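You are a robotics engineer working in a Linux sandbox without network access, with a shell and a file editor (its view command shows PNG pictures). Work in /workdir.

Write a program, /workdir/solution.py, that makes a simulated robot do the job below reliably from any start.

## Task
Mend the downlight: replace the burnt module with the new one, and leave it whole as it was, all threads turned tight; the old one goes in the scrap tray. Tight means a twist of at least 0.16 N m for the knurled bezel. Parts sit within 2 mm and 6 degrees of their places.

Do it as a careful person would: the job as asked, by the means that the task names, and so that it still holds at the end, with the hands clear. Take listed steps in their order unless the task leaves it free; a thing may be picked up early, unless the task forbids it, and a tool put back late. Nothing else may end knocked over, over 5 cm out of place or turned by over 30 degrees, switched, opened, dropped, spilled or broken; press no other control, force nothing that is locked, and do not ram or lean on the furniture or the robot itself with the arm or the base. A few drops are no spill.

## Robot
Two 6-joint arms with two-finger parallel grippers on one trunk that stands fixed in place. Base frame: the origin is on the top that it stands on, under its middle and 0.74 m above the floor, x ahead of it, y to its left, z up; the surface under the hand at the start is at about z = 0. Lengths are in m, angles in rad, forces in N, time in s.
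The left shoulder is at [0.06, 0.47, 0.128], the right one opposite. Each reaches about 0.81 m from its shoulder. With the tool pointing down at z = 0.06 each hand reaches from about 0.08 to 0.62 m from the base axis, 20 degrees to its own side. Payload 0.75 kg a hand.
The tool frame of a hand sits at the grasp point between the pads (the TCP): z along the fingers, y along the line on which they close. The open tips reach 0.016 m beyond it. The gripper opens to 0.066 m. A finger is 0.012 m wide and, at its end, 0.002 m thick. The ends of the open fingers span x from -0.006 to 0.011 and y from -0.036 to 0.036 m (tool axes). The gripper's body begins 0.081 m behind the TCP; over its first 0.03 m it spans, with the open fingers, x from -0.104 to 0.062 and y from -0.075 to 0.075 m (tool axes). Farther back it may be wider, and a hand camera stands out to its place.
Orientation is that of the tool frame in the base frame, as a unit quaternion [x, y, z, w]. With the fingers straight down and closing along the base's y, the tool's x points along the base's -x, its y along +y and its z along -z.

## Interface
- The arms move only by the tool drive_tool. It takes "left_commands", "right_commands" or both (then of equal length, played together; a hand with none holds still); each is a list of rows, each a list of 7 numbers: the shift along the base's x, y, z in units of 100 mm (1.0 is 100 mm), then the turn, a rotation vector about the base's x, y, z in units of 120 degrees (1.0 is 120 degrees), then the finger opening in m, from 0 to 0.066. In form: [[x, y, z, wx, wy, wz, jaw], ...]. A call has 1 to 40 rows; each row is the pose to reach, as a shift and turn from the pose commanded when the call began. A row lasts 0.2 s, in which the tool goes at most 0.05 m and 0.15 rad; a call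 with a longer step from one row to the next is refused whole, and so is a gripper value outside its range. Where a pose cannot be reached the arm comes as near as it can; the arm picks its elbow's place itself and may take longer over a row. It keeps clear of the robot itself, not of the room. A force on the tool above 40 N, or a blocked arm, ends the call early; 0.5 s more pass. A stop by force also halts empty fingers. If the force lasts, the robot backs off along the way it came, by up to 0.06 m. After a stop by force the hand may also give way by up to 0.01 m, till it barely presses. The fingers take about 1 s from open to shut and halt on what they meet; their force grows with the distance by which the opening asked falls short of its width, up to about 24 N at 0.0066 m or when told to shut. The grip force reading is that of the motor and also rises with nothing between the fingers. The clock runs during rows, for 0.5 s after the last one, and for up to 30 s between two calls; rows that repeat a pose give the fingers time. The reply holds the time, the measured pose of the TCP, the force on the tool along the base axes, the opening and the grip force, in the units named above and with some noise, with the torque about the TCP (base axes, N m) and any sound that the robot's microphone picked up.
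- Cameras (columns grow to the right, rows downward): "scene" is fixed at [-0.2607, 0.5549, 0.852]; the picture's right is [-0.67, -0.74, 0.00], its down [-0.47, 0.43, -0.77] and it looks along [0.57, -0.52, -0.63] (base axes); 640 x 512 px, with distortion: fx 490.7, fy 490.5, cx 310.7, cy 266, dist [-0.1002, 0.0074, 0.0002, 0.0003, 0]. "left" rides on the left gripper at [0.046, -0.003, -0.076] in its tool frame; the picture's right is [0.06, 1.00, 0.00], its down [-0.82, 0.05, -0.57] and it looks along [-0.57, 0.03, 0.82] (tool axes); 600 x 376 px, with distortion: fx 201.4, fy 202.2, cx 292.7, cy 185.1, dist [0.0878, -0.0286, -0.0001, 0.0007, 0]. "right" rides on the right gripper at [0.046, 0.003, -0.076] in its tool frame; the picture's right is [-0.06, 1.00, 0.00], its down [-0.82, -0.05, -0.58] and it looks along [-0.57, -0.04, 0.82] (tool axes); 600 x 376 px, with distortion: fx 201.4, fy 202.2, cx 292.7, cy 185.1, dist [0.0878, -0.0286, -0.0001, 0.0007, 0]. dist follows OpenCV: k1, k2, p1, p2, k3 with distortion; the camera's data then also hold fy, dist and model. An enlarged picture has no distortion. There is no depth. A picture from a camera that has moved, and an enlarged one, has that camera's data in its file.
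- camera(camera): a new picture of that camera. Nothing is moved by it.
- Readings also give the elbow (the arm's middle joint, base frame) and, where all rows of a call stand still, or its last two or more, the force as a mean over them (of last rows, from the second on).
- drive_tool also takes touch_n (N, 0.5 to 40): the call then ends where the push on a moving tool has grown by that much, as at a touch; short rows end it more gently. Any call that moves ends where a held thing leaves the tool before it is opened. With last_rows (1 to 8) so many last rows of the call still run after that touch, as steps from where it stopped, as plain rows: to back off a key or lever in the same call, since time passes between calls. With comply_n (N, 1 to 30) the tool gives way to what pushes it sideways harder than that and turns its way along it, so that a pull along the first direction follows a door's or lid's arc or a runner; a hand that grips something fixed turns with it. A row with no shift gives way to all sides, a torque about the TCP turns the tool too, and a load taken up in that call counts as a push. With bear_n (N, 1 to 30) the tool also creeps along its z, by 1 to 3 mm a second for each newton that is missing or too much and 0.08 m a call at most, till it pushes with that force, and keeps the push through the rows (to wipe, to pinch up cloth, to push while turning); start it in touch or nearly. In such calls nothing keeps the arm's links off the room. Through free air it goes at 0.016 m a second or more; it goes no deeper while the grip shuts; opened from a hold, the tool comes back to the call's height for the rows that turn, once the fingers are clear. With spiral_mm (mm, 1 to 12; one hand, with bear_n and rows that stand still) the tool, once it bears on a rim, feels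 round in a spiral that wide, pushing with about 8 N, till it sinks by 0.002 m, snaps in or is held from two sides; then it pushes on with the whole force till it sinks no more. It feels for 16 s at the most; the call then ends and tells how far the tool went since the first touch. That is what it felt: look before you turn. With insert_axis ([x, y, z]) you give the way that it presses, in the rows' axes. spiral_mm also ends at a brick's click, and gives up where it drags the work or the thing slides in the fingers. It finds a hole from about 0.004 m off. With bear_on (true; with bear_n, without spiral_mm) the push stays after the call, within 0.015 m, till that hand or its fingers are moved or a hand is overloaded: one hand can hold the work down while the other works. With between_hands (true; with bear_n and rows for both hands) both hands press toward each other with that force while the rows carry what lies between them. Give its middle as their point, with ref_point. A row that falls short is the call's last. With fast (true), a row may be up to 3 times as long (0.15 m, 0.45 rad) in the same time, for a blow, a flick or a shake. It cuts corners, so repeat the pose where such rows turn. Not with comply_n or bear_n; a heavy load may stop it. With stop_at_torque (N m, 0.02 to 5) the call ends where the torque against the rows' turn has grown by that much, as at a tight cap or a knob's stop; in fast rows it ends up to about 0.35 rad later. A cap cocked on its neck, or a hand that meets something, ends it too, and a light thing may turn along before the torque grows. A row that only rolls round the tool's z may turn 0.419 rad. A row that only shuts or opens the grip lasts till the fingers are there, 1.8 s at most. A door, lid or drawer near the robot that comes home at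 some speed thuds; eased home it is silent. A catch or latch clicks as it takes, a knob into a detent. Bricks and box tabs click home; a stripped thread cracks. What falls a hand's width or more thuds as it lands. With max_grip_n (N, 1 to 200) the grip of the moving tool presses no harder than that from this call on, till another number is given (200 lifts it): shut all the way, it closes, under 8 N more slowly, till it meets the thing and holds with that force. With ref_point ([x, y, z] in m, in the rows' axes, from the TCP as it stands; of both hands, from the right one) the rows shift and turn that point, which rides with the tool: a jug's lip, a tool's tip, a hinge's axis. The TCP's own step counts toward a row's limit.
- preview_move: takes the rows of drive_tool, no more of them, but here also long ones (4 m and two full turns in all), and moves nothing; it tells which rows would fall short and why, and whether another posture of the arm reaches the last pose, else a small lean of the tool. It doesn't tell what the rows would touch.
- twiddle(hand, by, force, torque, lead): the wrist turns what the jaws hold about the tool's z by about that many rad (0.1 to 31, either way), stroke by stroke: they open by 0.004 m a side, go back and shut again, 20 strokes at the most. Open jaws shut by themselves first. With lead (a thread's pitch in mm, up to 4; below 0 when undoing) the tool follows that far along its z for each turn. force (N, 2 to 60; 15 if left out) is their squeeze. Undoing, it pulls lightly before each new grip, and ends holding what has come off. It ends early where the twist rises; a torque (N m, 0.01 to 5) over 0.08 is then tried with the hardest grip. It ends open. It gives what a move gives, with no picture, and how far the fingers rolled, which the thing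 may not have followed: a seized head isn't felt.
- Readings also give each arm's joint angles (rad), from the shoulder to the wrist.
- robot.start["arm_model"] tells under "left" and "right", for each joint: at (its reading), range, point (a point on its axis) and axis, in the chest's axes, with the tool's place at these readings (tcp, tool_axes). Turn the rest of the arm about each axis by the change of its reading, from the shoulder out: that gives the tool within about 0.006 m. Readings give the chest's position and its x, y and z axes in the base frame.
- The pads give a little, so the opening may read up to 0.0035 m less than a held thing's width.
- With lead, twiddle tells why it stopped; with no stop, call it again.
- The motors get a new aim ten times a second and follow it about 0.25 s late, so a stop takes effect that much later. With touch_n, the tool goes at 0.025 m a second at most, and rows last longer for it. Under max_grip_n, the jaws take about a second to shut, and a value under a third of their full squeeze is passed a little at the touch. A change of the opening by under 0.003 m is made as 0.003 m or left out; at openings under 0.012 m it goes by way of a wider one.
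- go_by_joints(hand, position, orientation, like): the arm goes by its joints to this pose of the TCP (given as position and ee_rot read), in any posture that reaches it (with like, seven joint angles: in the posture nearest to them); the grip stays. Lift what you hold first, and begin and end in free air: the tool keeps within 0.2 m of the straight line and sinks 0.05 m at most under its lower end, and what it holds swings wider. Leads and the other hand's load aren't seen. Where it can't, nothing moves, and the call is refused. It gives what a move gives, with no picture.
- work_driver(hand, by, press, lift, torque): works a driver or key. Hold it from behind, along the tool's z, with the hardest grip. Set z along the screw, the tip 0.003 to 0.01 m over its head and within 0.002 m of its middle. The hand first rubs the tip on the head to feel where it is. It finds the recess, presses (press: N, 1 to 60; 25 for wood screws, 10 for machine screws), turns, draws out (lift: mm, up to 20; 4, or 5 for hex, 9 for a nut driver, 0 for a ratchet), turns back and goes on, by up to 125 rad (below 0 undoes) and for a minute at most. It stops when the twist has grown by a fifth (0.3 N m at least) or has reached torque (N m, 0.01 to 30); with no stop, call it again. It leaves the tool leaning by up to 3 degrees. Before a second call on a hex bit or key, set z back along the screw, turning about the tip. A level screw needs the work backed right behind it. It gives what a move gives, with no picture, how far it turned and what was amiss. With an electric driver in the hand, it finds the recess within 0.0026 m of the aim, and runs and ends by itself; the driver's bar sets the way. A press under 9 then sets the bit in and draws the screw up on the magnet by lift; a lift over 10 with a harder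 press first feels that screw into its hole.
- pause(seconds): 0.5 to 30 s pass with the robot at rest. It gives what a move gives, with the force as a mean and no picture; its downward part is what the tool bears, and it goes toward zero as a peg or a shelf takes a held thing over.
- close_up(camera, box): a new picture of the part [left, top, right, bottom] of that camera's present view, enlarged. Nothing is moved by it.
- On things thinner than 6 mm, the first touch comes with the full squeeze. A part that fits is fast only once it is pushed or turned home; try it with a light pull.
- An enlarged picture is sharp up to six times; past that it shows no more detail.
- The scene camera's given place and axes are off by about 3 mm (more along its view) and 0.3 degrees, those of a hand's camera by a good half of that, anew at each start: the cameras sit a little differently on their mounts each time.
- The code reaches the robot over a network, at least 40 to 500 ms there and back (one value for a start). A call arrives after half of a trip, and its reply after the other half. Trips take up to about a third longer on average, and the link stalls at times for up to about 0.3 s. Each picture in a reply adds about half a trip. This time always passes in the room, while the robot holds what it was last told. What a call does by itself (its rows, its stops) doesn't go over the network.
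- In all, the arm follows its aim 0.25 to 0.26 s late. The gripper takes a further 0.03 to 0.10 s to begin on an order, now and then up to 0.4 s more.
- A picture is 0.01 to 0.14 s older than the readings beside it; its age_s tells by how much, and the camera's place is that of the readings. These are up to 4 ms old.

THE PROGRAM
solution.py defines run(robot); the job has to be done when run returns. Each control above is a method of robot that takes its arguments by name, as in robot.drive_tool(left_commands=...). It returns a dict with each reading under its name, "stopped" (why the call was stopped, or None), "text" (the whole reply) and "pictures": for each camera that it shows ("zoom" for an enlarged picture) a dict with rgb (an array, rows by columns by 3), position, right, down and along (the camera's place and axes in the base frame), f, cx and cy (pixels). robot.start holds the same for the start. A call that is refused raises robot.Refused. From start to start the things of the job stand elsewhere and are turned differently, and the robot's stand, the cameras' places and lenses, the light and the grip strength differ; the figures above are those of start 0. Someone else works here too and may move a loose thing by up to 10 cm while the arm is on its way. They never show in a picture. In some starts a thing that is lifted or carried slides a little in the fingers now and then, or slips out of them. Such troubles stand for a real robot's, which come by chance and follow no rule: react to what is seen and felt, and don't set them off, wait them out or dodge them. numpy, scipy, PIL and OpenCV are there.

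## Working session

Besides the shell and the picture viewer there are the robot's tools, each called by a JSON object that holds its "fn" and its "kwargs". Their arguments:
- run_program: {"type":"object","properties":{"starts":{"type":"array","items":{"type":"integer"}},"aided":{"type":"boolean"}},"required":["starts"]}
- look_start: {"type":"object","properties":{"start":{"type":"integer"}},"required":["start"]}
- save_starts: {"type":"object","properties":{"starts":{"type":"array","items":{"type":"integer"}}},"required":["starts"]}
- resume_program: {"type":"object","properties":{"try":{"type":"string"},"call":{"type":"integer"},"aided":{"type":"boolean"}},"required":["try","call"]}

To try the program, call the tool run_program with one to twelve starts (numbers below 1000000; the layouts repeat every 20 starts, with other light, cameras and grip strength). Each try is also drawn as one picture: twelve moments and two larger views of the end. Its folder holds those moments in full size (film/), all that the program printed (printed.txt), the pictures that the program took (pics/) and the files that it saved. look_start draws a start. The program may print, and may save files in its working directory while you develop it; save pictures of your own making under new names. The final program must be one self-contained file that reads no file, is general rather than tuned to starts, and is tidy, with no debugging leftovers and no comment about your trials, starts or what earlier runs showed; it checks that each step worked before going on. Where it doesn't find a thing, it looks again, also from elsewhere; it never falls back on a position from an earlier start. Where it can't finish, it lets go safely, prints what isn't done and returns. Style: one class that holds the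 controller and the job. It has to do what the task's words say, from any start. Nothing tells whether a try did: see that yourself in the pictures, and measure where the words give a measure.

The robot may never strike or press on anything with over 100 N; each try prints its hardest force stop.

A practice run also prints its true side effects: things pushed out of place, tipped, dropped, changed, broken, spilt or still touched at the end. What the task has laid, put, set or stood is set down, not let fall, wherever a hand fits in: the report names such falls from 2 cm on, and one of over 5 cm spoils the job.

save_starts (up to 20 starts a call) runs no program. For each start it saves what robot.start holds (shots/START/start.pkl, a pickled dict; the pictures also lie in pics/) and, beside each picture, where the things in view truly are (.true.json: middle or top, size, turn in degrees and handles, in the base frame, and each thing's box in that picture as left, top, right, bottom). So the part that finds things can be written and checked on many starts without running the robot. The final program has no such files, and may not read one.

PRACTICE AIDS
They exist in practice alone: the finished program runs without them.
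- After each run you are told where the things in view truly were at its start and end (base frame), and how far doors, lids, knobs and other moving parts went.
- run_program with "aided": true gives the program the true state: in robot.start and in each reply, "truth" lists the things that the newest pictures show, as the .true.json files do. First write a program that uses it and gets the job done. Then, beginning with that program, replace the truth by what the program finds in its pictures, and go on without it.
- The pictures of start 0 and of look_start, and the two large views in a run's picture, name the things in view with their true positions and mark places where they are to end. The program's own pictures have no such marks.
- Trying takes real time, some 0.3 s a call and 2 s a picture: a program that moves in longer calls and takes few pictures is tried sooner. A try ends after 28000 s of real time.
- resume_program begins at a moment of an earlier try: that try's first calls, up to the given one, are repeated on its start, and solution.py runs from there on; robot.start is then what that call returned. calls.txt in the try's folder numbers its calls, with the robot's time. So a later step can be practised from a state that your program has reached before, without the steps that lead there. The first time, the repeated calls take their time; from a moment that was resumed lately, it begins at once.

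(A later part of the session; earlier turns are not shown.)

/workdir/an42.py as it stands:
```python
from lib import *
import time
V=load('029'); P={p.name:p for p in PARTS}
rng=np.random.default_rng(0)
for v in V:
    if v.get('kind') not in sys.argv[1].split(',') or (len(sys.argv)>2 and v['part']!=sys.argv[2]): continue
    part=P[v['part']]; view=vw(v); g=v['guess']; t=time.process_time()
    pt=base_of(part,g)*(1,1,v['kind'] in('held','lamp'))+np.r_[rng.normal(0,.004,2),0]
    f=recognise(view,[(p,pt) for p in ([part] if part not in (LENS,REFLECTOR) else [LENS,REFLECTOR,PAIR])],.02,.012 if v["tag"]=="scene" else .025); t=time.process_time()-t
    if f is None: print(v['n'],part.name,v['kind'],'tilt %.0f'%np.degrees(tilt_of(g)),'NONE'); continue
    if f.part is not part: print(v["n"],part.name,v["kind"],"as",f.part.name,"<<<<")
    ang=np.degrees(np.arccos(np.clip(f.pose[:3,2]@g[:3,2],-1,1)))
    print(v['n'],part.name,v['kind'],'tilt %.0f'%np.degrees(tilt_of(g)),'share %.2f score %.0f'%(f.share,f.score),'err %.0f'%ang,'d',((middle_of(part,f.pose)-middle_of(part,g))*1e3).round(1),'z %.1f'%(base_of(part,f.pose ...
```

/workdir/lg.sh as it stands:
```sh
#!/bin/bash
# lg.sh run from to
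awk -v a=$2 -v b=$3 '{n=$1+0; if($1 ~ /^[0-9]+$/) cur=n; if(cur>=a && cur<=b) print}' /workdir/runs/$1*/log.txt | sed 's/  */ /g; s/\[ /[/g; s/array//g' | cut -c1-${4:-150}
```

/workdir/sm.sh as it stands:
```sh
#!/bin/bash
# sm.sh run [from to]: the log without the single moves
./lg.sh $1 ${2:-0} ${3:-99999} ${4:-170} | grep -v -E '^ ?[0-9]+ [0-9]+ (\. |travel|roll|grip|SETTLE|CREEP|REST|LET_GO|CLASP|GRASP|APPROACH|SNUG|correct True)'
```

```bash
cd /workdir; ./sm.sh 039_start77 0 99999 190 | head -230
```

```text
 0 0 ==== step {}
 0 0 SURVEY
 1 0 locate lamp [364. 56.] 10
 3 7 ==== step {'burn': [364, 56, 68, 0], 'refl': [364, 56, 80, 0], 'lens': [364, 56, 91, 0], 'beze': [364, 56, 79, 0]}
 4 7 locate scrap tray [354.67 341.33] 0
 4 7 ==== step {'burn': [364, 56, 68, 0], 'refl': [364, 56, 80, 0], 'lens': [364, 56, 91, 0], 'beze': [364, 56, 79, 0]}
 4 7 FIND
 4 7 scan scene new module
 6 7 sight scene [357.5 -127.5 0. ] ['new '] share 0.88 score 164 new module at [358.04 -128.48 1.66] tilt 0.2 yaw 3.7
 6 7 ==== step {'burn': [364, 56, 68, 0], 'refl': [364, 56, 80, 0], 'lens': [364, 56, 91, 0], 'beze': [364, 56, 79, 0], 'new ': [358, -128, 8, 0]}
 6 7 CALIBRATE
 20 42 ==== step {'burn': [364, 56, 68, 0], 'refl': [364, 56, 80, 0], 'lens': [364, 56, 91, 0], 'beze': [364, 56, 79, 0], 'new ': [358, -128, 8, 0]}
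 20 42 UNSCREW
 33 60 inspect bezel at [0.09 0.26 49.95] tilt 0.3 yaw -0.0 d [0.09 0.26 0.61] 0.3
 41 75 inspect bezel at [0.15 0.38 51.51] tilt 0.4 yaw -0.0 d [0.15 0.38 0.59] 0.4
 49 90 inspect bezel at [-0.19 0.13 53.01] tilt 0.3 yaw -0.0 d [-0.19 0.13 0.46] 0.3
 58 106 inspect bezel at [0.42 -0.1 53.32] tilt 0.2 yaw -0.0 d [0.42 -0.1 -0.72] 0.2
 63 110 ==== step {'burn': [364, 56, 68, 0], 'refl': [364, 56, 80, 0], 'lens': [364, 56, 91, 0], 'beze': [364, 56, 79, 0], 'new ': [358, -128, 8, 0]}
 63 110 TAKE bezel
 65 112 sight left [364.42 55.9 79.2 ] ['burn', 'refl', 'lens', 'refl', 'beze'] share 0.83 score 121 bezel at [-0.13 0.19 52.77] tilt 0.5 yaw 0.0
 87 130 inspect bezel at [0.36 -0.55 110.06] tilt 0.5 yaw -0.2 d [0.56 -0.32 0.44] 0.2
 87 130 ==== step {'burn': [364, 56, 68, 0], 'refl': [364, 56, 80, 0], 'lens': [364, 56, 91, 0], 'new ': [358, -128, 8, 0]}
 88 130 SET_DOWN left [240. 80. 0.]
 91 134 inspect bezel at [240.29 80.23 12.75] tilt 0.3 yaw -12.4 d [0.77 -0.09 -0.18] 0.1
102 142 sight left [239.7 79.06 26.6 ] ['beze'] share 0.94 score 150 bezel at [240.55 78.63 0.19] tilt 0.4 yaw 180.0
102 142 ==== step {'burn': [364, 56, 68, 0], 'refl': [364, 56, 80, 0], 'lens': [364, 56, 91, 0], 'new ': [358, -128, 8, 0], 'beze': [241, 79, 26, 0]}
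102 142 TAKE lens
104 144 sight left [364. 56. 84.] ['burn', 'refl', 'lens', 'refl'] share 0.97 score 225 reflector with its lens at [0.19 0.07 70.5 ] tilt 0.4 yaw 180.0
115 155 inspect reflector with its lens at [-1.56 -0.97 87.48] tilt 0.9 yaw 179.9 d [-1.23 -0.46 0.2 ] 0.1
115 155 ==== step {'burn': [364, 56, 68, 0], 'new ': [358, -128, 8, 0], 'beze': [241, 79, 26, 0]}
FAULT edge reflector with its lens [3. -36. 103.]
Trouble: dropped.
118 159 ==== recover {'burn': [364, 56, 68, 0], 'new ': [358, -128, 8, 0], 'beze': [241, 79, 26, 0]}
127 167 REVIEW
129 168 sight left [364. 56. 0.] ['burn', 'refl', 'lens', 'refl'] share 0.86 score 140 burnt module at [-0.65 0.36 59.8 ] tilt 0.1 yaw 0.0
129 168 ==== step {'new ': [358, -128, 8, 0], 'beze': [241, 79, 26, 0], 'burn': [363, 56, 67, 0]}
129 168 FIND
129 168 scan scene reflector
131 168 sight scene [395. -145. 0.] ['refl', 'lens', 'refl'] share 0.79 score 112 reflector with its lens at [419.16 -111.99 -7.35] tilt 179.8 yaw 180.0
131 168 ==== step {'new ': [358, -128, 8, 0], 'beze': [241, 79, 26, 0], 'burn': [363, 56, 67, 0], 'refl': [419, -112, 17, 180], 'lens': [419, -112, 7, 180]}
131 168 TAKE burnt module
133 171 sight left [363.35 56.36 67.34] ['burn'] share 0.85 score 139 burnt module at [-1.08 0.51 59.58] tilt 0.2 yaw 0.0
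144 180 inspect burnt module at [-0.75 1.07 78.95] tilt 0.6 yaw 0.0 d [1.45 -0.14 0.24] 0.1
144 180 ==== step {'new ': [358, -128, 8, 0], 'beze': [241, 79, 26, 0], 'refl': [419, -112, 17, 180], 'lens': [419, -112, 7, 180]}
144 180 SCRAP left
147 185 inspect burnt module at [355.36 342.25 62.06] tilt 0.8 yaw 31.3 d [0.24 0.16 -0.11] 0.1
148 185 locate scrap tray [356. 340.] 0
148 185 SET_DOWN left [356. 340. 4.]
150 191 inspect burnt module at [356.01 338.95 16.98] tilt 0.2 yaw 31.2 d [0.74 0.13 -0.19] 0.1
160 199 sight left [357.32 340.24 12.5 ] ['burn'] share 0.71 score 95 burnt module at [357.67 340.38 4.78] tilt 0.1 yaw -180.0
160 199 ==== step {'new ': [358, -128, 8, 0], 'beze': [241, 79, 26, 0], 'refl': [419, -112, 17, 180], 'lens': [419, -112, 7, 180], 'burn': [358, 340, 12, 0]}
160 199 TAKE new module
164 207 sight right [358.04 -128.48 7.55] ['new '] share 0.89 score 166 new module at [357.49 -142.34 -0.76] tilt 2.4 yaw 3.0
Trouble: the fingers meet something on their way to the new module.
167 211 ==== recover {'beze': [241, 79, 26, 0], 'refl': [419, -112, 17, 180], 'lens': [419, -112, 7, 180], 'burn': [358, 340, 12, 0]}
176 218 REVIEW
180 227 sight left [364. 56. 0.] ['new '] share 0.68 score 49 new module at [-5.05 6.38 60.73] tilt 177.6 yaw -180.0
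180 227 ==== step {'beze': [241, 79, 26, 0], 'refl': [419, -112, 17, 180], 'lens': [419, -112, 7, 180], 'burn': [358, 340, 12, 0], 'new ': [359, 62, 69, 178]}
180 227 TAKE new module
182 235 sight left [358.95 62.38 69.07] ['new '] None
182 235 ==== step {'beze': [241, 79, 26, 0], 'refl': [419, -112, 17, 180], 'lens': [419, -112, 7, 180], 'burn': [358, 340, 12, 0]}
182 235 FIND
182 235 scan scene new module
184 235 sight scene [356.67 -127.5 0. ] ['new '] share 0.83 score 147 new module at [357.63 -128.4 1.53] tilt 0.2 yaw 3.4
184 235 ==== step {'beze': [241, 79, 26, 0], 'refl': [419, -112, 17, 180], 'lens': [419, -112, 7, 180], 'burn': [358, 340, 12, 0], 'new ': [358, -128, 8, 0]}
184 235 TAKE new module
188 251 sight right [357.63 -128.4 7.57] ['new '] share 0.92 score 173 new module at [353.7 -142.59 -1.54] tilt 2.7 yaw -177.3
201 262 inspect new module at [367.1 -137. 12.96] tilt 0.7 yaw -175.5 d [0.09 -1.61 -0.01] 0.4
201 262 ==== step {'beze': [241, 79, 26, 0], 'refl': [419, -112, 17, 180], 'lens': [419, -112, 7, 180], 'burn': [358, 340, 12, 0]}
202 262 SET_DOWN right [250. -20. 0.]
206 268 inspect new module at [248.52 -20.29 15.73] tilt 0.7 yaw -87.2 d [-0.54 -0.42 -0.44] 0.2
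218 278 sight right [248.52 -19.58 7.54] ['new '] share 0.87 score 158 new module at [247.97 -19.44 0.41] tilt 0.3 yaw -87.0
218 278 ==== step {'beze': [241, 79, 26, 0], 'refl': [419, -112, 17, 180], 'lens': [419, -112, 7, 180], 'burn': [358, 340, 12, 0], 'new ': [248, -21, 8, 0]}
218 278 TAKE new module
222 288 sight left [247.83 -20.56 7.5 ] ['new '] share 0.86 score 139 new module at [232.34 -7.25 -0.03] tilt 0.1 yaw 92.7
224 289 sight left [232.34 -7.25 7.5 ] ['new '] share 0.89 score 164 new module at [231.84 -6.81 -0.31] tilt 0.2 yaw -87.4
235 299 inspect new module at [231.46 -8.46 11.94] tilt 0.2 yaw -87.6 d [-0.12 -0.19 0.19] 0.1
235 299 ==== step {'beze': [241, 79, 26, 0], 'refl': [419, -112, 17, 180], 'lens': [419, -112, 7, 180], 'burn': [358, 340, 12, 0]}
FAULT edge new module [-24. -22. 87.]
Trouble: dropped.
240 306 ==== recover {'beze': [241, 79, 26, 0], 'refl': [419, -112, 17, 180], 'lens': [419, -112, 7, 180], 'burn': [358, 340, 12, 0]}
249 314 REVIEW
251 315 sight left [364. 56. 0.] ['new '] None
253 319 sight left [364. 56. 0.] ['new '] None
255 325 sight left [364. 56. 0.] ['new '] None
255 325 ==== step {'beze': [241, 79, 26, 0], 'refl': [419, -112, 17, 180], 'lens': [419, -112, 7, 180], 'burn': [358, 340, 12, 0]}
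255 325 FIND
255 325 scan scene new module
257 325 sight scene [392.5 -150. 0. ] ['new '] None
258 325 sight scene [77.5 325. 0. ] ['new '] share 0.89 score 104 new module at [76.07 319.07 6.3 ] tilt 90.0 yaw 160.5
258 325 ==== step {'beze': [241, 79, 26, 0], 'refl': [419, -112, 17, 180], 'lens': [419, -112, 7, 180], 'burn': [358, 340, 12, 0], 'new ': [76, 319, 21, 90]}
258 325 TAKE new module
260 335 sight left [76.07 319.07 20.5 ] ['new '] share 0.60 score 74 new module at [76.4 325.69 0.88] tilt 89.9 yaw 28.7
Trouble: the fingers meet something on their way to the new module.
268 343 ==== recover {'beze': [241, 79, 26, 0], 'refl': [419, -112, 17, 180], 'lens': [419, -112, 7, 180], 'burn': [358, 340, 12, 0]}
276 350 REVIEW
278 353 sight left [364. 56. 0.] ['new '] None
280 357 sight left [364. 56. 0.] ['new '] None
282 363 sight left [364. 56. 0.] ['new '] None
282 363 ==== step {'beze': [241, 79, 26, 0], 'refl': [419, -112, 17, 180], 'lens': [419, -112, 7, 180], 'burn': [358, 340, 12, 0]}
282 363 FIND
282 363 scan scene new module
284 363 sight scene [77.5 325. 0. ] ['new '] share 0.89 score 104 new module at [76.01 318.88 6.5 ] tilt 90.0 yaw 133.3
284 363 ==== step {'beze': [241, 79, 26, 0], 'refl': [419, -112, 17, 180], 'lens': [419, -112, 7, 180], 'burn': [358, 340, 12, 0], 'new ': [76, 319, 21, 90]}
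284 363 TAKE new module
286 370 sight left [76.01 318.88 20.5 ] ['new '] share 0.80 score 139 new module at [76.2 326.22 0.79] tilt 90.0 yaw -92.4
Trouble: the fingers meet something on their way to the new module.
292 375 ==== recover {'beze': [241, 79, 26, 0], 'refl': [419, -112, 17, 180], 'lens': [419, -112, 7, 180], 'burn': [358, 340, 12, 0]}
300 382 REVIEW
302 388 sight left [364. 56. 0.] ['new '] None
304 392 sight left [364. 56. 0.] ['new '] None
306 398 sight left [364. 56. 0.] ['new '] None
306 398 ==== step {'beze': [241, 79, 26, 0], 'refl': [419, -112, 17, 180], 'lens': [419, -112, 7, 180], 'burn': [358, 340, 12, 0]}
306 398 FIND
306 398 scan scene new module
308 398 sight scene [77.5 325. 0. ] ['new '] share 0.88 score 102 new module at [75.99 318.8 6.57] tilt 90.0 yaw 153.7
308 398 ==== step {'beze': [241, 79, 26, 0], 'refl': [419, -112, 17, 180], 'lens': [419, -112, 7, 180], 'burn': [358, 340, 12, 0], 'new ': [76, 319, 21, 90]}
308 398 TAKE new module
311 412 sight left [75.99 318.8 20.5 ] ['new '] share 0.99 score 95 new module at [76.92 326.14 0.01] tilt 90.3 yaw -172.6
Trouble: the fingers meet something on their way to the new module.
316 419 ==== recover {'beze': [241, 79, 26, 0], 'refl': [419, -112, 17, 180], 'lens': [419, -112, 7, 180], 'burn': [358, 340, 12, 0]}
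324 426 REVIEW
326 433 sight left [364. 56. 0.] ['new '] None
328 437 sight left [364. 56. 0.] ['new '] None
330 443 sight left [364. 56. 0.] ['new '] None
330 443 ==== step {'beze': [241, 79, 26, 0], 'refl': [419, -112, 17, 180], 'lens': [419, -112, 7, 180], 'burn': [358, 340, 12, 0]}
330 443 FIND
330 443 scan scene new module
332 443 sight scene [77.5 325. 0. ] ['new '] share 0.88 score 102 new module at [75.98 318.77 6.61] tilt 90.0 yaw 148.3
332 443 ==== step {'beze': [241, 79, 26, 0], 'refl': [419, -112, 17, 180], 'lens': [419, -112, 7, 180], 'burn': [358, 340, 12, 0], 'new ': [76, 319, 21, 90]}
332 443 TAKE new module
334 451 sight left [75.98 318.77 20.5 ] ['new '] share 0.60 score 74 new module at [76.54 325.59 0.7 ] tilt 90.0 yaw -85.8
336 461 sight left [76.54 325.59 21.21] ['new '] share 0.98 score 95 new module at [77.11 326.45 0.55] tilt 90.2 yaw 115.9
Trouble: the left arm does not get where it is sent.
339 465 ==== recover {'beze': [241, 79, 26, 0], 'refl': [419, -112, 17, 180], 'lens': [419, -112, 7, 180], 'burn': [358, 340, 12, 0]}
347 472 REVIEW
349 477 sight left [364. 56. 0.] ['new '] share 0.67 score 48 new module at [-5.15 7.49 60.78] tilt 179.1 yaw -180.0
349 477 ==== step {'beze': [241, 79, 26, 0], 'refl': [419, -112, 17, 180], 'lens': [419, -112, 7, 180], 'burn': [358, 340, 12, 0], 'new ': [359, 63, 69, 179]}
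349 477 TAKE new module
352 486 sight left [358.85 63.49 68.6 ] ['new '] None
352 486 ==== step {'beze': [241, 79, 26, 0], 'refl': [419, -112, 17, 180], 'lens': [419, -112, 7, 180], 'burn': [358, 340, 12, 0]}
352 486 FIND
352 486 scan scene new module
354 486 sight scene [392.5 -150. 0. ] ['new '] None
355 486 sight scene [77.5 325. 0. ] ['new '] share 0.88 score 103 new module at [76.02 318.9 6.48] tilt 90.0 yaw 87.3
355 486 ==== step {'beze': [241, 79, 26, 0], 'refl': [419, -112, 17, 180], 'lens': [419, -112, 7, 180], 'burn': [358, 340, 12, 0], 'new ': [76, 319, 21, 90]}
355 486 TAKE new module
357 497 sight left [76.02 318.9 20.5 ] ['new '] share 0.61 score 78 new module at [76.52 325.46 0.77] tilt 89.9 yaw 71.4
Trouble: the fingers meet something on their way to the new module.
366 506 ==== recover {'beze': [241, 79, 26, 0], 'refl': [419, -112, 17, 180], 'lens': [419, -112, 7, 180], 'burn': [358, 340, 12, 0]}
374 513 REVIEW
376 517 sight left [364. 56. 0.] ['new '] None
378 521 sight left [364. 56. 0.] ['new '] None
380 528 sight left [364. 56. 0.] ['new '] None
380 528 ==== step {'beze': [241, 79, 26, 0], 'refl': [419, -112, 17, 180], 'lens': [419, -112, 7, 180], 'burn': [358, 340, 12, 0]}
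380 528 FIND
380 528 scan scene new module
382 528 sight scene [77.5 325. 0. ] ['new '] share 0.88 score 103 new module at [76.04 318.98 6.4 ] tilt 90.0 yaw 136.2
382 528 ==== step {'beze': [241, 79, 26, 0], 'refl': [419, -112, 17, 180], 'lens': [419, -112, 7, 180], 'burn': [358, 340, 12, 0], 'new ': [76, 319, 21, 90]}
382 528 TAKE new module
384 535 sight left [76.04 318.98 20.5 ] ['new '] share 0.71 score 111 new module at [76.27 325.69 0.28] tilt 90.0 yaw -92.3
398 548 inspect new module at [76.53 323.71 11.18] tilt 90.3 yaw -93.1 d [0.41 -1.64 0.15] 0.3
398 548 ==== step {'beze': [241, 79, 26, 0], 'refl': [419, -112, 17, 180], 'lens': [419, -112, 7, 180], 'burn': [358, 340, 12, 0]}
399 548 SET_DOWN left [150. 230. 0.]
412 561 sight left [150.57 229.72 20.38] ['new '] share 0.76 score 127 new module at [151.14 229.51 -0.07] tilt 89.7 yaw -24.9
412 561 ==== step {'beze': [241, 79, 26, 0], 'refl': [419, -112, 17, 180], 'lens': [419, -112, 7, 180], 'burn': [358, 340, 12, 0], 'new ': [151, 230, 21, 90]}
412 561 TAKE new module
416 567 sight left [151.14 229.51 20.5 ] ['new '] share 0.71 score 110 new module at [151.32 228.35 -0.68] tilt 89.8 yaw -25.0
427 578 inspect None
Trouble: the new module is not in the hand as it should be.
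427 578 ==== recover {'beze': [241, 79, 26, 0], 'refl': [419, -112, 17, 180], 'lens': [419, -112, 7, 180], 'burn': [358, 340, 12, 0]}
429 581 UNLOAD left
451 610 REVIEW
454 613 sight left [364. 56. 0.] ['new '] None
456 618 sight left [364. 56. 0.] ['new '] None
458 624 sight left [364. 56. 0.] ['new '] None
458 624 ==== step {'beze': [241, 79, 26, 0], 'refl': [419, -112, 17, 180], 'lens': [419, -112, 7, 180], 'burn': [358, 340, 12, 0]}
458 624 FIND
458 624 scan scene new module
460 624 sight scene [131.67 210. 0. ] ['new '] share 0.90 score 170 new module at [131.44 211.29 2.64] tilt 0.2 yaw -130.9
460 624 ==== step {'beze': [241, 79, 26, 0], 'refl': [419, -112, 17, 180], 'lens': [419, -112, 7, 180], 'burn': [358, 340, 12, 0], 'new ': [131, 211, 8, 0]}
460 624 TAKE new module
462 629 sight left [131.44 211.29 7.58] ['new '] share 0.89 score 165 new module at [130.51 215.56 0.12] tilt 0.2 yaw 49.0
471 637 inspect new module at [130.78 215.85 11.92] tilt 0.4 yaw 48.7 d [0.22 -0.56 0.33] 0.1
471 637 ==== step {'beze': [241, 79, 26, 0], 'refl': [419, -112, 17, 180], 'lens': [419, -112, 7, 180], 'burn': [358, 340, 12, 0]}
471 637 SEAT left
474 642 inspect new module at [-3.17 -0.56 77.14] tilt 0.9 yaw 89.6 d [0.89 -0.22 -0.27] 0.0
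494 658 REVIEW
496 660 sight left [364. 56. 0.] ['new '] share 0.81 score 139 new module at [0.65 0.48 60.81] tilt 0.1 yaw 89.9
496 660 ==== step {'beze': [241, 79, 26, 0], 'refl': [419, -112, 17, 180], 'lens': [419, -112, 7, 180], 'burn': [358, 340, 12, 0], 'new ': [365, 56, 68, 0]}
496 660 TAKE reflector
500 672 sight right [419.16 -111.99 13.1 ] ['refl', 'lens', 'refl'] None
500 672 ==== step {'beze': [241, 79, 26, 0], 'burn': [358, 340, 12, 0], 'new ': [365, 56, 68, 0]}
500 672 FIND
500 672 scan scene reflector
502 672 sight scene [316.67 -31.67 0. ] ['refl', 'lens', 'refl'] None
503 672 sight scene [405. -85. 0.] ['refl', 'lens', 'refl'] share 0.64 score 47 reflector at [388.12 -96.68 -5.07] tilt 90.7 yaw -75.0
503 672 ==== step {'beze': [241, 79, 26, 0], 'burn': [358, 340, 12, 0], 'new ': [365, 56, 68, 0], 'refl': [388, -97, 23, 91]}
503 672 FIND
503 672 scan scene lens
505 672 sight scene [410. -141.67 0. ] ['lens'] None
506 672 sight scene [420. -50. 0.] ['lens'] None
507 672 sight scene [617. -157. 0.] ['lens'] None
507 672 scan left lens
509 672 sight left [641. 265. 0.] ['lens'] None
509 672 scan right lens
511 672 sight right [382.5 -167.5 0. ] ['lens'] share 0.71 score 65 lens at [404.11 -172.81 -0.56] tilt 1.1 yaw 0.1
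511 672 ==== step {'beze': [241, 79, 26, 0], 'burn': [358, 340, 12, 0], 'new ': [365, 56, 68, 0], 'refl': [388, -97, 23, 91], 'lens': [407, -172, 7, 0]}
511 672 TAKE reflector
515 706 sight right [388.12 -96.68 22.61] ['refl'] None
515 706 ==== step {'beze': [241, 79, 26, 0], 'burn': [358, 340, 12, 0], 'new ': [365, 56, 68, 0], 'lens': [407, -172, 7, 0]}
515 706 FIND
515 706 scan scene reflector
517 706 sight scene [382.5 -142.5 0. ] ['refl'] None
518 706 sight scene [-5. 112.5 0. ] ['refl'] None
519 706 sight scene [-21.25 163.75 0. ] ['refl'] None
519 706 scan left reflector
521 706 sight left [387.5 316.25 0. ] ['refl'] None
522 706 sight left [450. 325. 0.] ['refl'] None
523 706 sight left [405. 235. 0.] ['refl'] None
523 706 scan right reflector
525 706 sight right [316.43 -82.14 0. ] ['refl'] None
526 706 sight right [330. -22.5 0. ] ['refl'] None
527 706 sight right [405. -20. 0.] ['refl'] share 0.65 score 48 reflector at [401.91 -20.26 9.74] tilt 89.4 yaw -0.6
527 706 ==== step {'beze': [241, 79, 26, 0], 'burn': [358, 340, 12, 0], 'new ': [365, 56, 68, 0], 'lens': [407, -172, 7, 0], 'refl': [402, -20, 32, 89]}
527 706 TAKE reflector
530 721 sight right [401.91 -20.26 32.33] ['refl'] None
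530 721 ==== step {'beze': [241, 79, 26, 0], 'burn': [358, 340, 12, 0], 'new ': [365, 56, 68, 0], 'lens': [407, -172, 7, 0]}
530 721 FIND
530 721 scan scene reflector
```

```bash
cd /workdir; ./sm.sh 039_start77 530 99999 190 | head -120; ./lg.sh 039_start77 160 180 200
```

```text
530 721 sight right [401.91 -20.26 32.33] ['refl'] None
530 721 ==== step {'beze': [241, 79, 26, 0], 'burn': [358, 340, 12, 0], 'new ': [365, 56, 68, 0], 'lens': [407, -172, 7, 0]}
530 721 FIND
530 721 scan scene reflector
532 721 sight scene [356. -170. 0.] ['refl'] None
533 721 sight scene [386. -142. 0.] ['refl'] None
534 721 sight scene [400. -10. 0.] ['refl'] None
534 721 scan left reflector
536 721 sight left [387.5 316.25 0. ] ['refl'] None
537 721 sight left [450. 325. 0.] ['refl'] None
538 721 sight left [402.5 232.5 0. ] ['refl'] None
538 721 scan right reflector
540 721 sight right [371.25 -165. 0. ] ['refl'] None
541 721 sight right [377.14 -27.86 0. ] ['refl'] share 0.58 score 43 reflector at [366.71 -24.63 -11.97] tilt 95.7 yaw -90.3
541 721 ==== step {'beze': [241, 79, 26, 0], 'burn': [358, 340, 12, 0], 'new ': [365, 56, 68, 0], 'lens': [407, -172, 7, 0], 'refl': [367, -25, 11, 96]}
541 721 TAKE reflector
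544 736 sight right [366.71 -24.63 11.31] ['refl'] None
544 736 ==== step {'beze': [241, 79, 26, 0], 'burn': [358, 340, 12, 0], 'new ': [365, 56, 68, 0], 'lens': [407, -172, 7, 0]}
544 736 FIND
544 736 scan scene reflector
546 736 sight scene [380.83 -143.33 0. ] ['refl'] share 0.51 score 42 reflector at [392.71 -148.84 -6.12] tilt 179.7 yaw -0.0
546 736 ==== step {'beze': [241, 79, 26, 0], 'burn': [358, 340, 12, 0], 'new ': [365, 56, 68, 0], 'lens': [407, -172, 7, 0], 'refl': [393, -149, 9, 180]}
546 736 TAKE reflector
549 743 sight right [392.71 -148.84 9.12] ['refl'] share 0.51 score 40 reflector at [395.38 -171.11 -13.32] tilt 174.2 yaw -179.9
549 743 ==== step {'beze': [241, 79, 26, 0], 'burn': [358, 340, 12, 0], 'new ': [365, 56, 68, 0], 'lens': [407, -172, 7, 0], 'refl': [395, -171, -2, 174]}
549 743 TAKE reflector
552 750 sight right [407.45 -171.95 6.5 ] ['refl', 'lens', 'refl'] share 0.97 score 190 lens at [389.72 -165.58 -4.87] tilt 3.2 yaw -0.1
554 753 sight right [389.72 -165.58 2.87] ['refl', 'lens', 'refl'] share 0.96 score 188 lens at [389.9 -166.63 -5.61] tilt 3.0 yaw -0.0
565 763 inspect None
Trouble: the lens is not in the hand as it should be.
565 763 ==== recover {'beze': [241, 79, 26, 0], 'burn': [358, 340, 12, 0], 'new ': [365, 56, 68, 0], 'refl': [395, -171, -2, 174]}
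568 766 UNLOAD right
593 786 REVIEW
597 795 sight left [364. 56. 0.] ['new ', 'lens'] share 0.77 score 128 new module at [0.13 0.2 60.03] tilt 0.1 yaw -90.1
597 795 ==== step {'beze': [241, 79, 26, 0], 'burn': [358, 340, 12, 0], 'refl': [395, -171, -2, 174], 'new ': [364, 56, 68, 0]}
597 795 FIND
597 795 scan scene lens
599 795 sight scene [341. -71.5 0. ] ['lens'] share 0.98 score 197 lens at [341.75 -71.28 1.63] tilt 0.3 yaw 0.0
599 795 ==== step {'beze': [241, 79, 26, 0], 'burn': [358, 340, 12, 0], 'refl': [395, -171, -2, 174], 'new ': [364, 56, 68, 0], 'lens': [342, -71, 7, 0]}
599 795 TAKE reflector
604 807 sight right [395.38 -171.11 -2.08] ['refl'] None
604 807 ==== step {'beze': [241, 79, 26, 0], 'burn': [358, 340, 12, 0], 'new ': [364, 56, 68, 0], 'lens': [342, -71, 7, 0]}
604 807 FIND
604 807 scan scene reflector
606 807 sight scene [410. -173.33 0. ] ['refl'] None
607 807 sight scene [465. -190. 0.] ['refl'] None
608 807 sight scene [-5. 112.5 0. ] ['refl'] None
608 807 scan left reflector
610 807 sight left [450. 327.5 0. ] ['refl'] None
611 807 sight left [386.25 323.75 0. ] ['refl'] None
612 807 sight left [406.25 237.5 0. ] ['refl'] None
612 807 scan right reflector
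614 807 sight right [420. -125. 0.] ['refl'] share 0.72 score 91 reflector at [419.73 -121.2 0.7 ] tilt 177.2 yaw 59.6
614 807 ==== step {'beze': [241, 79, 26, 0], 'burn': [358, 340, 12, 0], 'new ': [364, 56, 68, 0], 'lens': [342, -71, 7, 0], 'refl': [432, -121, 9, 180]}
614 807 TAKE reflector
618 819 sight right [431.55 -120.83 9. ] ['refl'] share 0.97 score 148 reflector at [430.86 -121.13 -1.57] tilt 178.9 yaw 180.0
629 829 inspect reflector at [431.14 -121.97 11.92] tilt 179.7 yaw 179.1 d [-0.01 -0.28 0.39] 0.5
629 829 ==== step {'beze': [241, 79, 26, 0], 'burn': [358, 340, 12, 0], 'new ': [364, 56, 68, 0], 'lens': [342, -71, 7, 0]}
630 829 SET_DOWN right [190. -70. 0.]
645 848 sight right [189.12 -69.94 21.51] ['refl'] share 0.90 score 130 reflector at [187.84 -69.77 -2.7 ] tilt 89.9 yaw -174.3
645 848 REVIEW
649 859 sight left [364. 56. 0.] ['new '] share 0.80 score 136 new module at [0.45 0.32 60.18] tilt 0.1 yaw 89.9
649 859 ==== step {'beze': [241, 79, 26, 0], 'burn': [358, 340, 12, 0], 'lens': [342, -71, 7, 0], 'refl': [187, -69, 23, 90], 'new ': [364, 56, 68, 0]}
649 859 TAKE reflector
652 864 sight left [186.89 -68.88 22.5 ] ['refl'] None
652 864 ==== step {'beze': [241, 79, 26, 0], 'burn': [358, 340, 12, 0], 'lens': [342, -71, 7, 0], 'new ': [364, 56, 68, 0]}
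652 864 FIND
652 864 scan scene reflector
654 864 sight scene [357. -31. 0.] ['refl'] None
655 864 sight scene [182.5 64.69 0. ] ['refl'] None
656 864 sight scene [281.67 43.33 0. ] ['refl'] None
656 864 scan left reflector
658 864 sight left [176. -66. 0.] ['refl'] share 0.80 score 111 reflector at [170.04 -60.98 -1.13] tilt 89.8 yaw 147.3
658 864 ==== step {'beze': [241, 79, 26, 0], 'burn': [358, 340, 12, 0], 'lens': [342, -71, 7, 0], 'new ': [364, 56, 68, 0], 'refl': [170, -61, 23, 90]}
658 864 TAKE reflector
660 871 sight left [170.03 -60.98 22.5 ] ['refl'] None
660 871 ==== step {'beze': [241, 79, 26, 0], 'burn': [358, 340, 12, 0], 'lens': [342, -71, 7, 0], 'new ': [364, 56, 68, 0]}
660 871 FIND
660 871 scan scene reflector
662 871 sight scene [200. 53.75 0. ] ['refl'] None
663 871 sight scene [397.5 -47.5 0. ] ['refl'] None
664 871 sight scene [296.67 78.33 0. ] ['refl', 'refl'] None
664 871 scan left reflector
666 871 sight left [290. 10. 0.] ['refl'] None
667 871 sight left [160. -130. 0.] ['refl'] None
668 871 sight left [242. -33. 0.] ['refl'] None
668 871 scan right reflector
670 871 sight right [367. -82. 0.] ['refl'] share 0.65 score 76 reflector at [350.53 -79.75 -1.69] tilt 179.4 yaw 0.0
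670 871 ==== step {'beze': [241, 79, 26, 0], 'burn': [358, 340, 12, 0], 'lens': [342, -71, 7, 0], 'new ': [364, 56, 68, 0], 'refl': [351, -80, 9, 179]}
670 871 TAKE reflector
674 890 correct False share 0.86 [0. 0. 0. -0. -0. -0.]
674 890 sight right [341.75 -71.28 6.6 ] ['refl', 'lens', 'refl'] share 0.86 score 177 reflector with its lens at [356.3 -80.18 -13.48] tilt 0.2 yaw 0.0
674 890 ==== step {'beze': [241, 79, 26, 0], 'burn': [358, 340, 12, 0], 'new ': [364, 56, 68, 0], 'refl': [356, -80, -4, 0], 'lens': [356, -80, 6, 0]}
674 890 TAKE reflector
676 896 correct False share 0.89 [-0. 0. 0. -0. -0. 0.]
676 896 sight right [356.3 -80.18 -0.38] ['refl', 'lens', 'refl'] share 0.89 score 187 reflector with its lens at [352.4 -82.21 -13.35] tilt 0.3 yaw -0.0
678 899 correct False share 0.89 [-0. 0. 0. 0. 0. -0.]
678 899 sight right [352.4 -82.21 -0.23] ['refl', 'lens', 'refl'] share 0.89 score 188 reflector with its lens at [351.04 -81.62 -13.39] tilt 0.4 yaw 0.0
Trouble: the fingers meet something on their way to the reflector with its lens.
683 904 ==== recover {'beze': [241, 79, 26, 0], 'burn': [358, 340, 12, 0], 'new ': [364, 56, 68, 0]}
692 911 REVIEW
696 921 sight left [364. 56. 0.] ['new ', 'refl', 'lens', 'refl'] share 0.76 score 125 new module at [0.25 0.46 60.06] tilt 0.1 yaw 89.9
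696 921 ==== step {'beze': [241, 79, 26, 0], 'burn': [358, 340, 12, 0], 'new ': [364, 56, 68, 0]}
696 921 FIND
696 921 scan scene reflector
698 921 sight scene [342.92 -70.83 0. ] ['refl', 'lens', 'refl'] share 0.98 score 199 lens at [341.78 -71.26 1.61] tilt 0.3 yaw 0.0
698 921 ==== step {'beze': [241, 79, 26, 0], 'burn': [358, 340, 12, 0], 'new ': [364, 56, 68, 0], 'lens': [342, -71, 7, 0]}
698 921 FIND
698 921 scan scene reflector
700 921 sight scene [428.33 162.5 0. ] ['refl'] None
701 921 sight scene [-5. 112.5 0. ] ['refl'] None
702 921 sight scene [-20. 162. 0.] ['refl'] None
702 921 scan left reflector
704 921 sight left [360. -100. 0.] ['refl'] None
705 921 sight left [447. -133. 0.] ['refl'] None
705 921 scan right reflector
707 921 sight right [317. -50. 0.] ['refl'] share 0.54 score 49 reflector at [326.64 -44.71 0.72] tilt 179.5 yaw -180.0
707 921 ==== step {'beze': [241, 79, 26, 0], 'burn': [358, 340, 12, 0], 'new ': [364, 56, 68, 0], 'lens': [342, -71, 7, 0], 'refl': [327, -45, 9, 180]}
707 921 TAKE reflector
712 940 sight right [326.64 -44.71 9.19] ['refl'] None
160 199 sight left [357.32 340.24 12.5 ] ['burn'] share 0.71 score 95 burnt module at [357.67 340.38 4.78] tilt 0.1 yaw -180.0
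160 199 ==== step {'new ': [358, -128, 8, 0], 'beze': [241, 79, 26, 0], 'refl': [419, -112, 17, 180], 'lens': [419, -112, 7, 180], 'burn': [358, 340, 12, 0]}
160 199 TAKE new module
160 199 REST left
161 202 travel err [-1.4 -1.6 -1.1] l [-6.4 285.3 137.2] tilt [12.7 -5.3] q6 -0.01 F [-0.7, -0.5, -1.0] M [0.04, -0.01, -0.02] w 0.0545
162 204 travel err [-0.9 0.5 2.2] l [-94.8 414.5 262.2] tilt [0.5 0.2] q6 -0.05 F [0.1, 0.5, -1.0] M [-0.02, -0.04, -0.03] w 0.0545
162 204 APPROACH right new module 
163 207 travel err [-3. -0.4 -4.3] r [-18.7 -196.2 62.8] tilt [8.8 10.4] q6 0.00 F [-2.3, -2.7, -0.5] M [0.02, -0.03, 0.0] w 0.058
164 207 correct True share 0.89 [-6.37 -4.42 1.98 22.59 -26.58 -29.14]
164 207 sight right [358.04 -128.48 7.55] ['new '] share 0.89 score 166 new module at [357.49 -142.34 -0.76] tilt 2.4 yaw 3.0
164 207 GRASP right new module 
165 209 travel err [2.8 -0.8 -1.6] r [6.7 -196.7 25.4] tilt [9.5 10.4] q6 0.00 F [-2.2, -2.8, 0.6] M [-0.07, 0.01, -0.03] w 0.058
165 209 CREEP right 0.007
166 210 . -7.0 r [6.3 -195.1 19.9] tilt [10.3 11.1] q6 0.01 F [1.5, -0.7, 3.0] M [-0.1, 0.03, 0.0] w 0.058
167 211 . -7.0 r [6.6 -194.9 19.5] tilt [10.7 11.1] q6 0.02 F [-1.8, -2.3, 11.5] M [-0.33, -0.09, -0.11] w 0.0581
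Trouble: the fingers meet something on their way to the new module.
167 211 ==== recover {'beze': [241, 79, 26, 0], 'refl': [419, -112, 17, 180], 'lens': [419, -112, 7, 180], 'burn': [358, 340, 12, 0]}
170 214 LET_GO right
170 214 CREEP right 0.008
171 214 . 8.0 r [6.8 -195. 24.4] tilt [10.2 10.3] q6 0.03 F [0.7, -0.6, -1.9] M [0.01, -0.05, 0.03] w 0.058
172 215 . 8.0 r [7.6 -193.6 32.7] tilt [10.7 11.1] q6 0.02 F [1.6, 2.3, -1.7] M [-0.04, 0.03, -0.04] w 0.058
173 216 . 8.0 r [7. -195.7 39.9] tilt [10.3 10.7] q6 0.02 F [-0.2, -0.5, -1.6] M [0.02, -0.03, -0.01] w 0.058
174 217 . 8.0 r [9.1 -195.6 48.5] tilt [10.8 10.7] q6 0.02 F [0.5, -0.5, -1.6] M [-0.02, -0.03, 0.04] w 0.058
175 218 . 2.1 r [8.7 -194.1 51.5] tilt [10.9 11.2] q6 0.02 F [1.1, 1.1, -2.3] M [0.06, -0.02, 0.04] w 0.058
176 218 travel err [-1.9 -0.9 -0.6] r [6.7 -195.1 68.9] tilt [10.8 10.9] q6 0.03 F [0.5, 0.1, -1.9] M [-0.01, -0.04, 0.04] w 0.058
176 218 REVIEW
176 218 REST right
177 220 travel err [-1.5 0. -0.4] r [-3. -196.7 138. ] tilt [8.9 10.9] q6 0.03 F [-0.8, -0.5, -2.9] M [0.03, -0.01, 0.08] w 0.058
178 223 travel err [0.6 -1.4 4.9] r [-93.2 -527.5 264.9] tilt [0.9 -0.3] q6 -0.01 F [-0.1, -0.3, -2.2] M [0.02, -0.06, -0.01] w 0.058
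179 227 travel err [1.4 -1.8 -5.4] l [1.3 -1.7 124.6] tilt [7.8 -11.2] q6 -0.01 F [-2.5, 4.1, -0.3] M [-0.02, 0.02, 0.02] w 0.0655
180 227 sight left [364. 56. 0.] ['new '] share 0.68 score 49 new module at [-5.05 6.38 60.73] tilt 177.6 yaw -180.0
180 227 ==== step {'beze': [241, 79, 26, 0], 'refl': [419, -112, 17, 180], 'lens': [419, -112, 7, 180], 'burn': [358, 340, 12, 0], 'new ': [359, 62, 69, 178]}
180 227 TAKE new module
180 227 REST right
180 227 APPROACH left new module 
```

```bash
cd /workdir; cat show.py lib.py an60.py t42.sh; ls runs/039_start77
```

```text
from lib import *
run=sys.argv[1]; ns=[int(x) for x in sys.argv[4:]]
V=[v for v in load(run) if v['n'] in ns]; ims=[]
for v in V:
    im=Image.open(v['file']).convert('RGB'); ImageDraw.Draw(im).text((3,3),f"{v['n']} {v['tag']}",fill=(255,0,255)); ims.append(im)
montage(ims,'mine/show.png',int(sys.argv[2]),float(sys.argv[3]))
import pickle,sys,glob,json
exec(open('/workdir/src/a_geom.py').read()); exec(open('/workdir/src/b_vision.py').read())
from PIL import Image, ImageDraw
np.set_printoptions(precision=2, suppress=True, linewidth=170)
def load(run):
    d=glob.glob(f'/workdir/runs/{run}*')[0]; V=pickle.load(open(d+'/views.pkl','rb'))
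    if 'rgb' not in V[0]['pic']:
        fs=sorted(glob.glob(d+'/pics/*.png'),key=lambda f:int(f.split('/')[-1].split('_')[0]))[-len(V):]
        for v,f in zip(V,fs): v['file']=f
    return V
def vw(v):
    return make_view(v['pic'] if 'rgb' in v['pic'] else {**v['pic'],'rgb':np.array(Image.open(v['file']).convert('RGB'))},v['pose'])
def overlay(view,pose,outline,reach=3,sc=2,im=None):
    im=im or Image.fromarray(np.clip(view.image,0,255).astype(np.uint8)).resize(tuple(sc*np.array(view.light.shape[::-1])),Image.BICUBIC); d=ImageDraw.Draw(im)
    seen=inv(view.pose)@pose
    pts,pix,nor,w=match_edges(view,seen,outline,reach); p0=project(view.lens,place(seen,pts)) if len(pts) else []
    for a,b,ww in zip(p0,pix,w):
        a=(a+.5)*sc; ok=ww>.3 and norm(a/sc-.5-b)<1.2
        d.ellipse([a[0]-1.5,a[1]-1.5,a[0]+1.5,a[1]+1.5],fill=(0,255,255) if ok else (255,0,255) if ww>.3 else (255,0,0))
    return im
def montage(ims,out,cols=3,sc=.5):
    w=int(max(i.width for i in ims)*sc);h=int(max(i.height for i in ims)*sc)
    M=Image.new('RGB',(w*cols,h*((len(ims)+cols-1)//cols)))
    for k,i in enumerate(ims): M.paste(i.resize((int(i.width*sc),int(i.height*sc)),Image.LANCZOS),((k%cols)*w,(k//cols)*h))
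    M.save(out)
def ortho(view,centre,z,half=.03,res=1e-4):
    g=np.arange(-half,half,res); X,Y=np.meshgrid(g,-g)
    P=np.stack([X+centre[0],Y+centre[1],X*0+z],-1)
    return sample(view.image,project(view.lens,place(inv(view.pose),P)))
from scipy.optimize import least_squares
def bundle(views,poses,make,P,free,rounds=(6,4,3,3),sp=(.001,)*3+(.01,)*3,tag=''):
    """make(P)->outline; P dict in mm"""
    P=dict(P); X=np.zeros((len(views),6)); sp=np.array(sp)
    for i,(v,p) in enumerate(zip(views,poses)):
        X[i]=twist_of(inv(p)@fit(v,p,make(P),sp*3,reaches=(4,3)).pose)
    for reach in rounds:
        obs=[]
        for i,(v,p) in enumerate(zip(views,poses)):
            seen=inv(v.pose)@p@frame(X[i,:3],X[i,3:]); eye=inv(seen)[:3,3]; O=make(P)(eye)
            D={k:make({**P,k:P[k]+1e-4})(eye) for k in free}
            for j,e in enumerate(O):
                pts,pix,nor,w=match_edges(v,seen,lambda _:[e],reach)
                if not len(pts): continue
                idx=[norm(e[0][0]-q,axis=1).argmin() for q in pts]
                d=np.stack([(D[k][j][0][0][idx]-pts)/1e-4 if len(D[k][j][0][0])==len(e[0][0]) else 0*pts for k in free],-1)
                obs.append((i,j,pts,pix,nor,w,d))
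        def res(x,split=False):
            dp=x[:len(free)]; Y=x[len(free):].reshape(-1,6)*sp; R=[]
            for i,j,pts,pix,nor,w,d in obs:
                seen=inv(views[i].pose)@poses[i]@frame(Y[i,:3],Y[i,3:])
                R.append(((project(views[i].lens,place(seen,pts+d@dp))-pix)*nor).sum(1)*(1 if split else np.sqrt(w)))
            return R if split else np.concatenate(R+[.3*x[len(free):],dp*.3])
        x=least_squares(res,np.r_[np.zeros(len(free)),(X/sp).ravel()],loss='cauchy',f_scale=.5).x
        for k,d in zip(free,x): P[k]+=d
        X=x[len(free):].reshape(-1,6)*sp
    R=res(x,True); print(tag,{k:round(float(P[k]),2) for k in free})
    for j in sorted({o[1] for o in obs}):
        r=np.concatenate([r for r,o in zip(R,obs) if o[1]==j]); w=np.concatenate([o[5] for o in obs if o[1]==j]); g=(np.abs(r)<1.2)&(w>.3)
        print('  edge',j,'n',len(r),'good %.2f rms %.2f mean %.2f'%(g.mean(),np.sqrt((r[g]**2).mean()),r[g].mean()))

    return P,[p@frame(x[:3],x[3:]) for p,x in zip(poses,X)]
import pickle,base64,glob,sys
src=''.join(open(f'src/{f}.py').read() for f in 'a_geom b_vision c_ctl d_job'.split()); exec(src)
np.set_printoptions(precision=2,suppress=True,linewidth=170)
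def marks(run):
    return [(int(l.split()[0]),pickle.loads(base64.b64decode(l.split()[1]))) for l in open(glob.glob(f'runs/{run}*')[0]+'/marks.txt')]
def mender(d):
    s=Mender.__new__(Mender); s.__dict__.update(d); N={p.name:p for p in PARTS}
    s.places={N[n]:p for n,p in s.places.items()}
    for a in s.arms.values(): a.part=a.part and N[a.part]
    return s
if __name__=='__main__':
    D=[]
    for r in glob.glob('runs/03[12]*'):
        for n,d in marks(r[5:]):
            for a in d['arms'].values(): D.append((np.abs(a.aim-a.q).max(),r,n))
    D.sort(reverse=True); print([ (round(a,3),r[5:],n) for a,r,n in D if '032_start25' not in r][:8], np.median([d[0] for d in D]))
    s=mender(dict(marks('032_start25'))[183]); a=s.arms['left']; b=s.bearing(a,s.jig[:3,3])
    for lean in -.5,-.3,.7,.9:
        g=tool_pose(s.jig[:3,3]+(-.131,.054,.078),b,lean); q=s.joints_for(a,g); print(lean,q,twist_of(inv(g)@true_tool(a,q,a.errors))*1e3)
export OMP_NUM_THREADS=1 OPENBLAS_NUM_THREADS=1; (python an42.py $1 lens; python an42.py $1 reflector) > mine/o1.txt & (python an42.py $1 bezel; python an42.py $1 "new module";  python an42.py $1 "burnt module") > mine/o2.txt; wait; cat mine/o1.txt mine/o2.txt | sed 's/  */ /g; s/ module//' | awk '/<<<|NONE/ || $7<0.7'; head -2 mine/o1.txt
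calls.txt
film
film.png
log.pkl
log.txt
marks.txt
pics
printed.txt
solution.py
views.pkl
```

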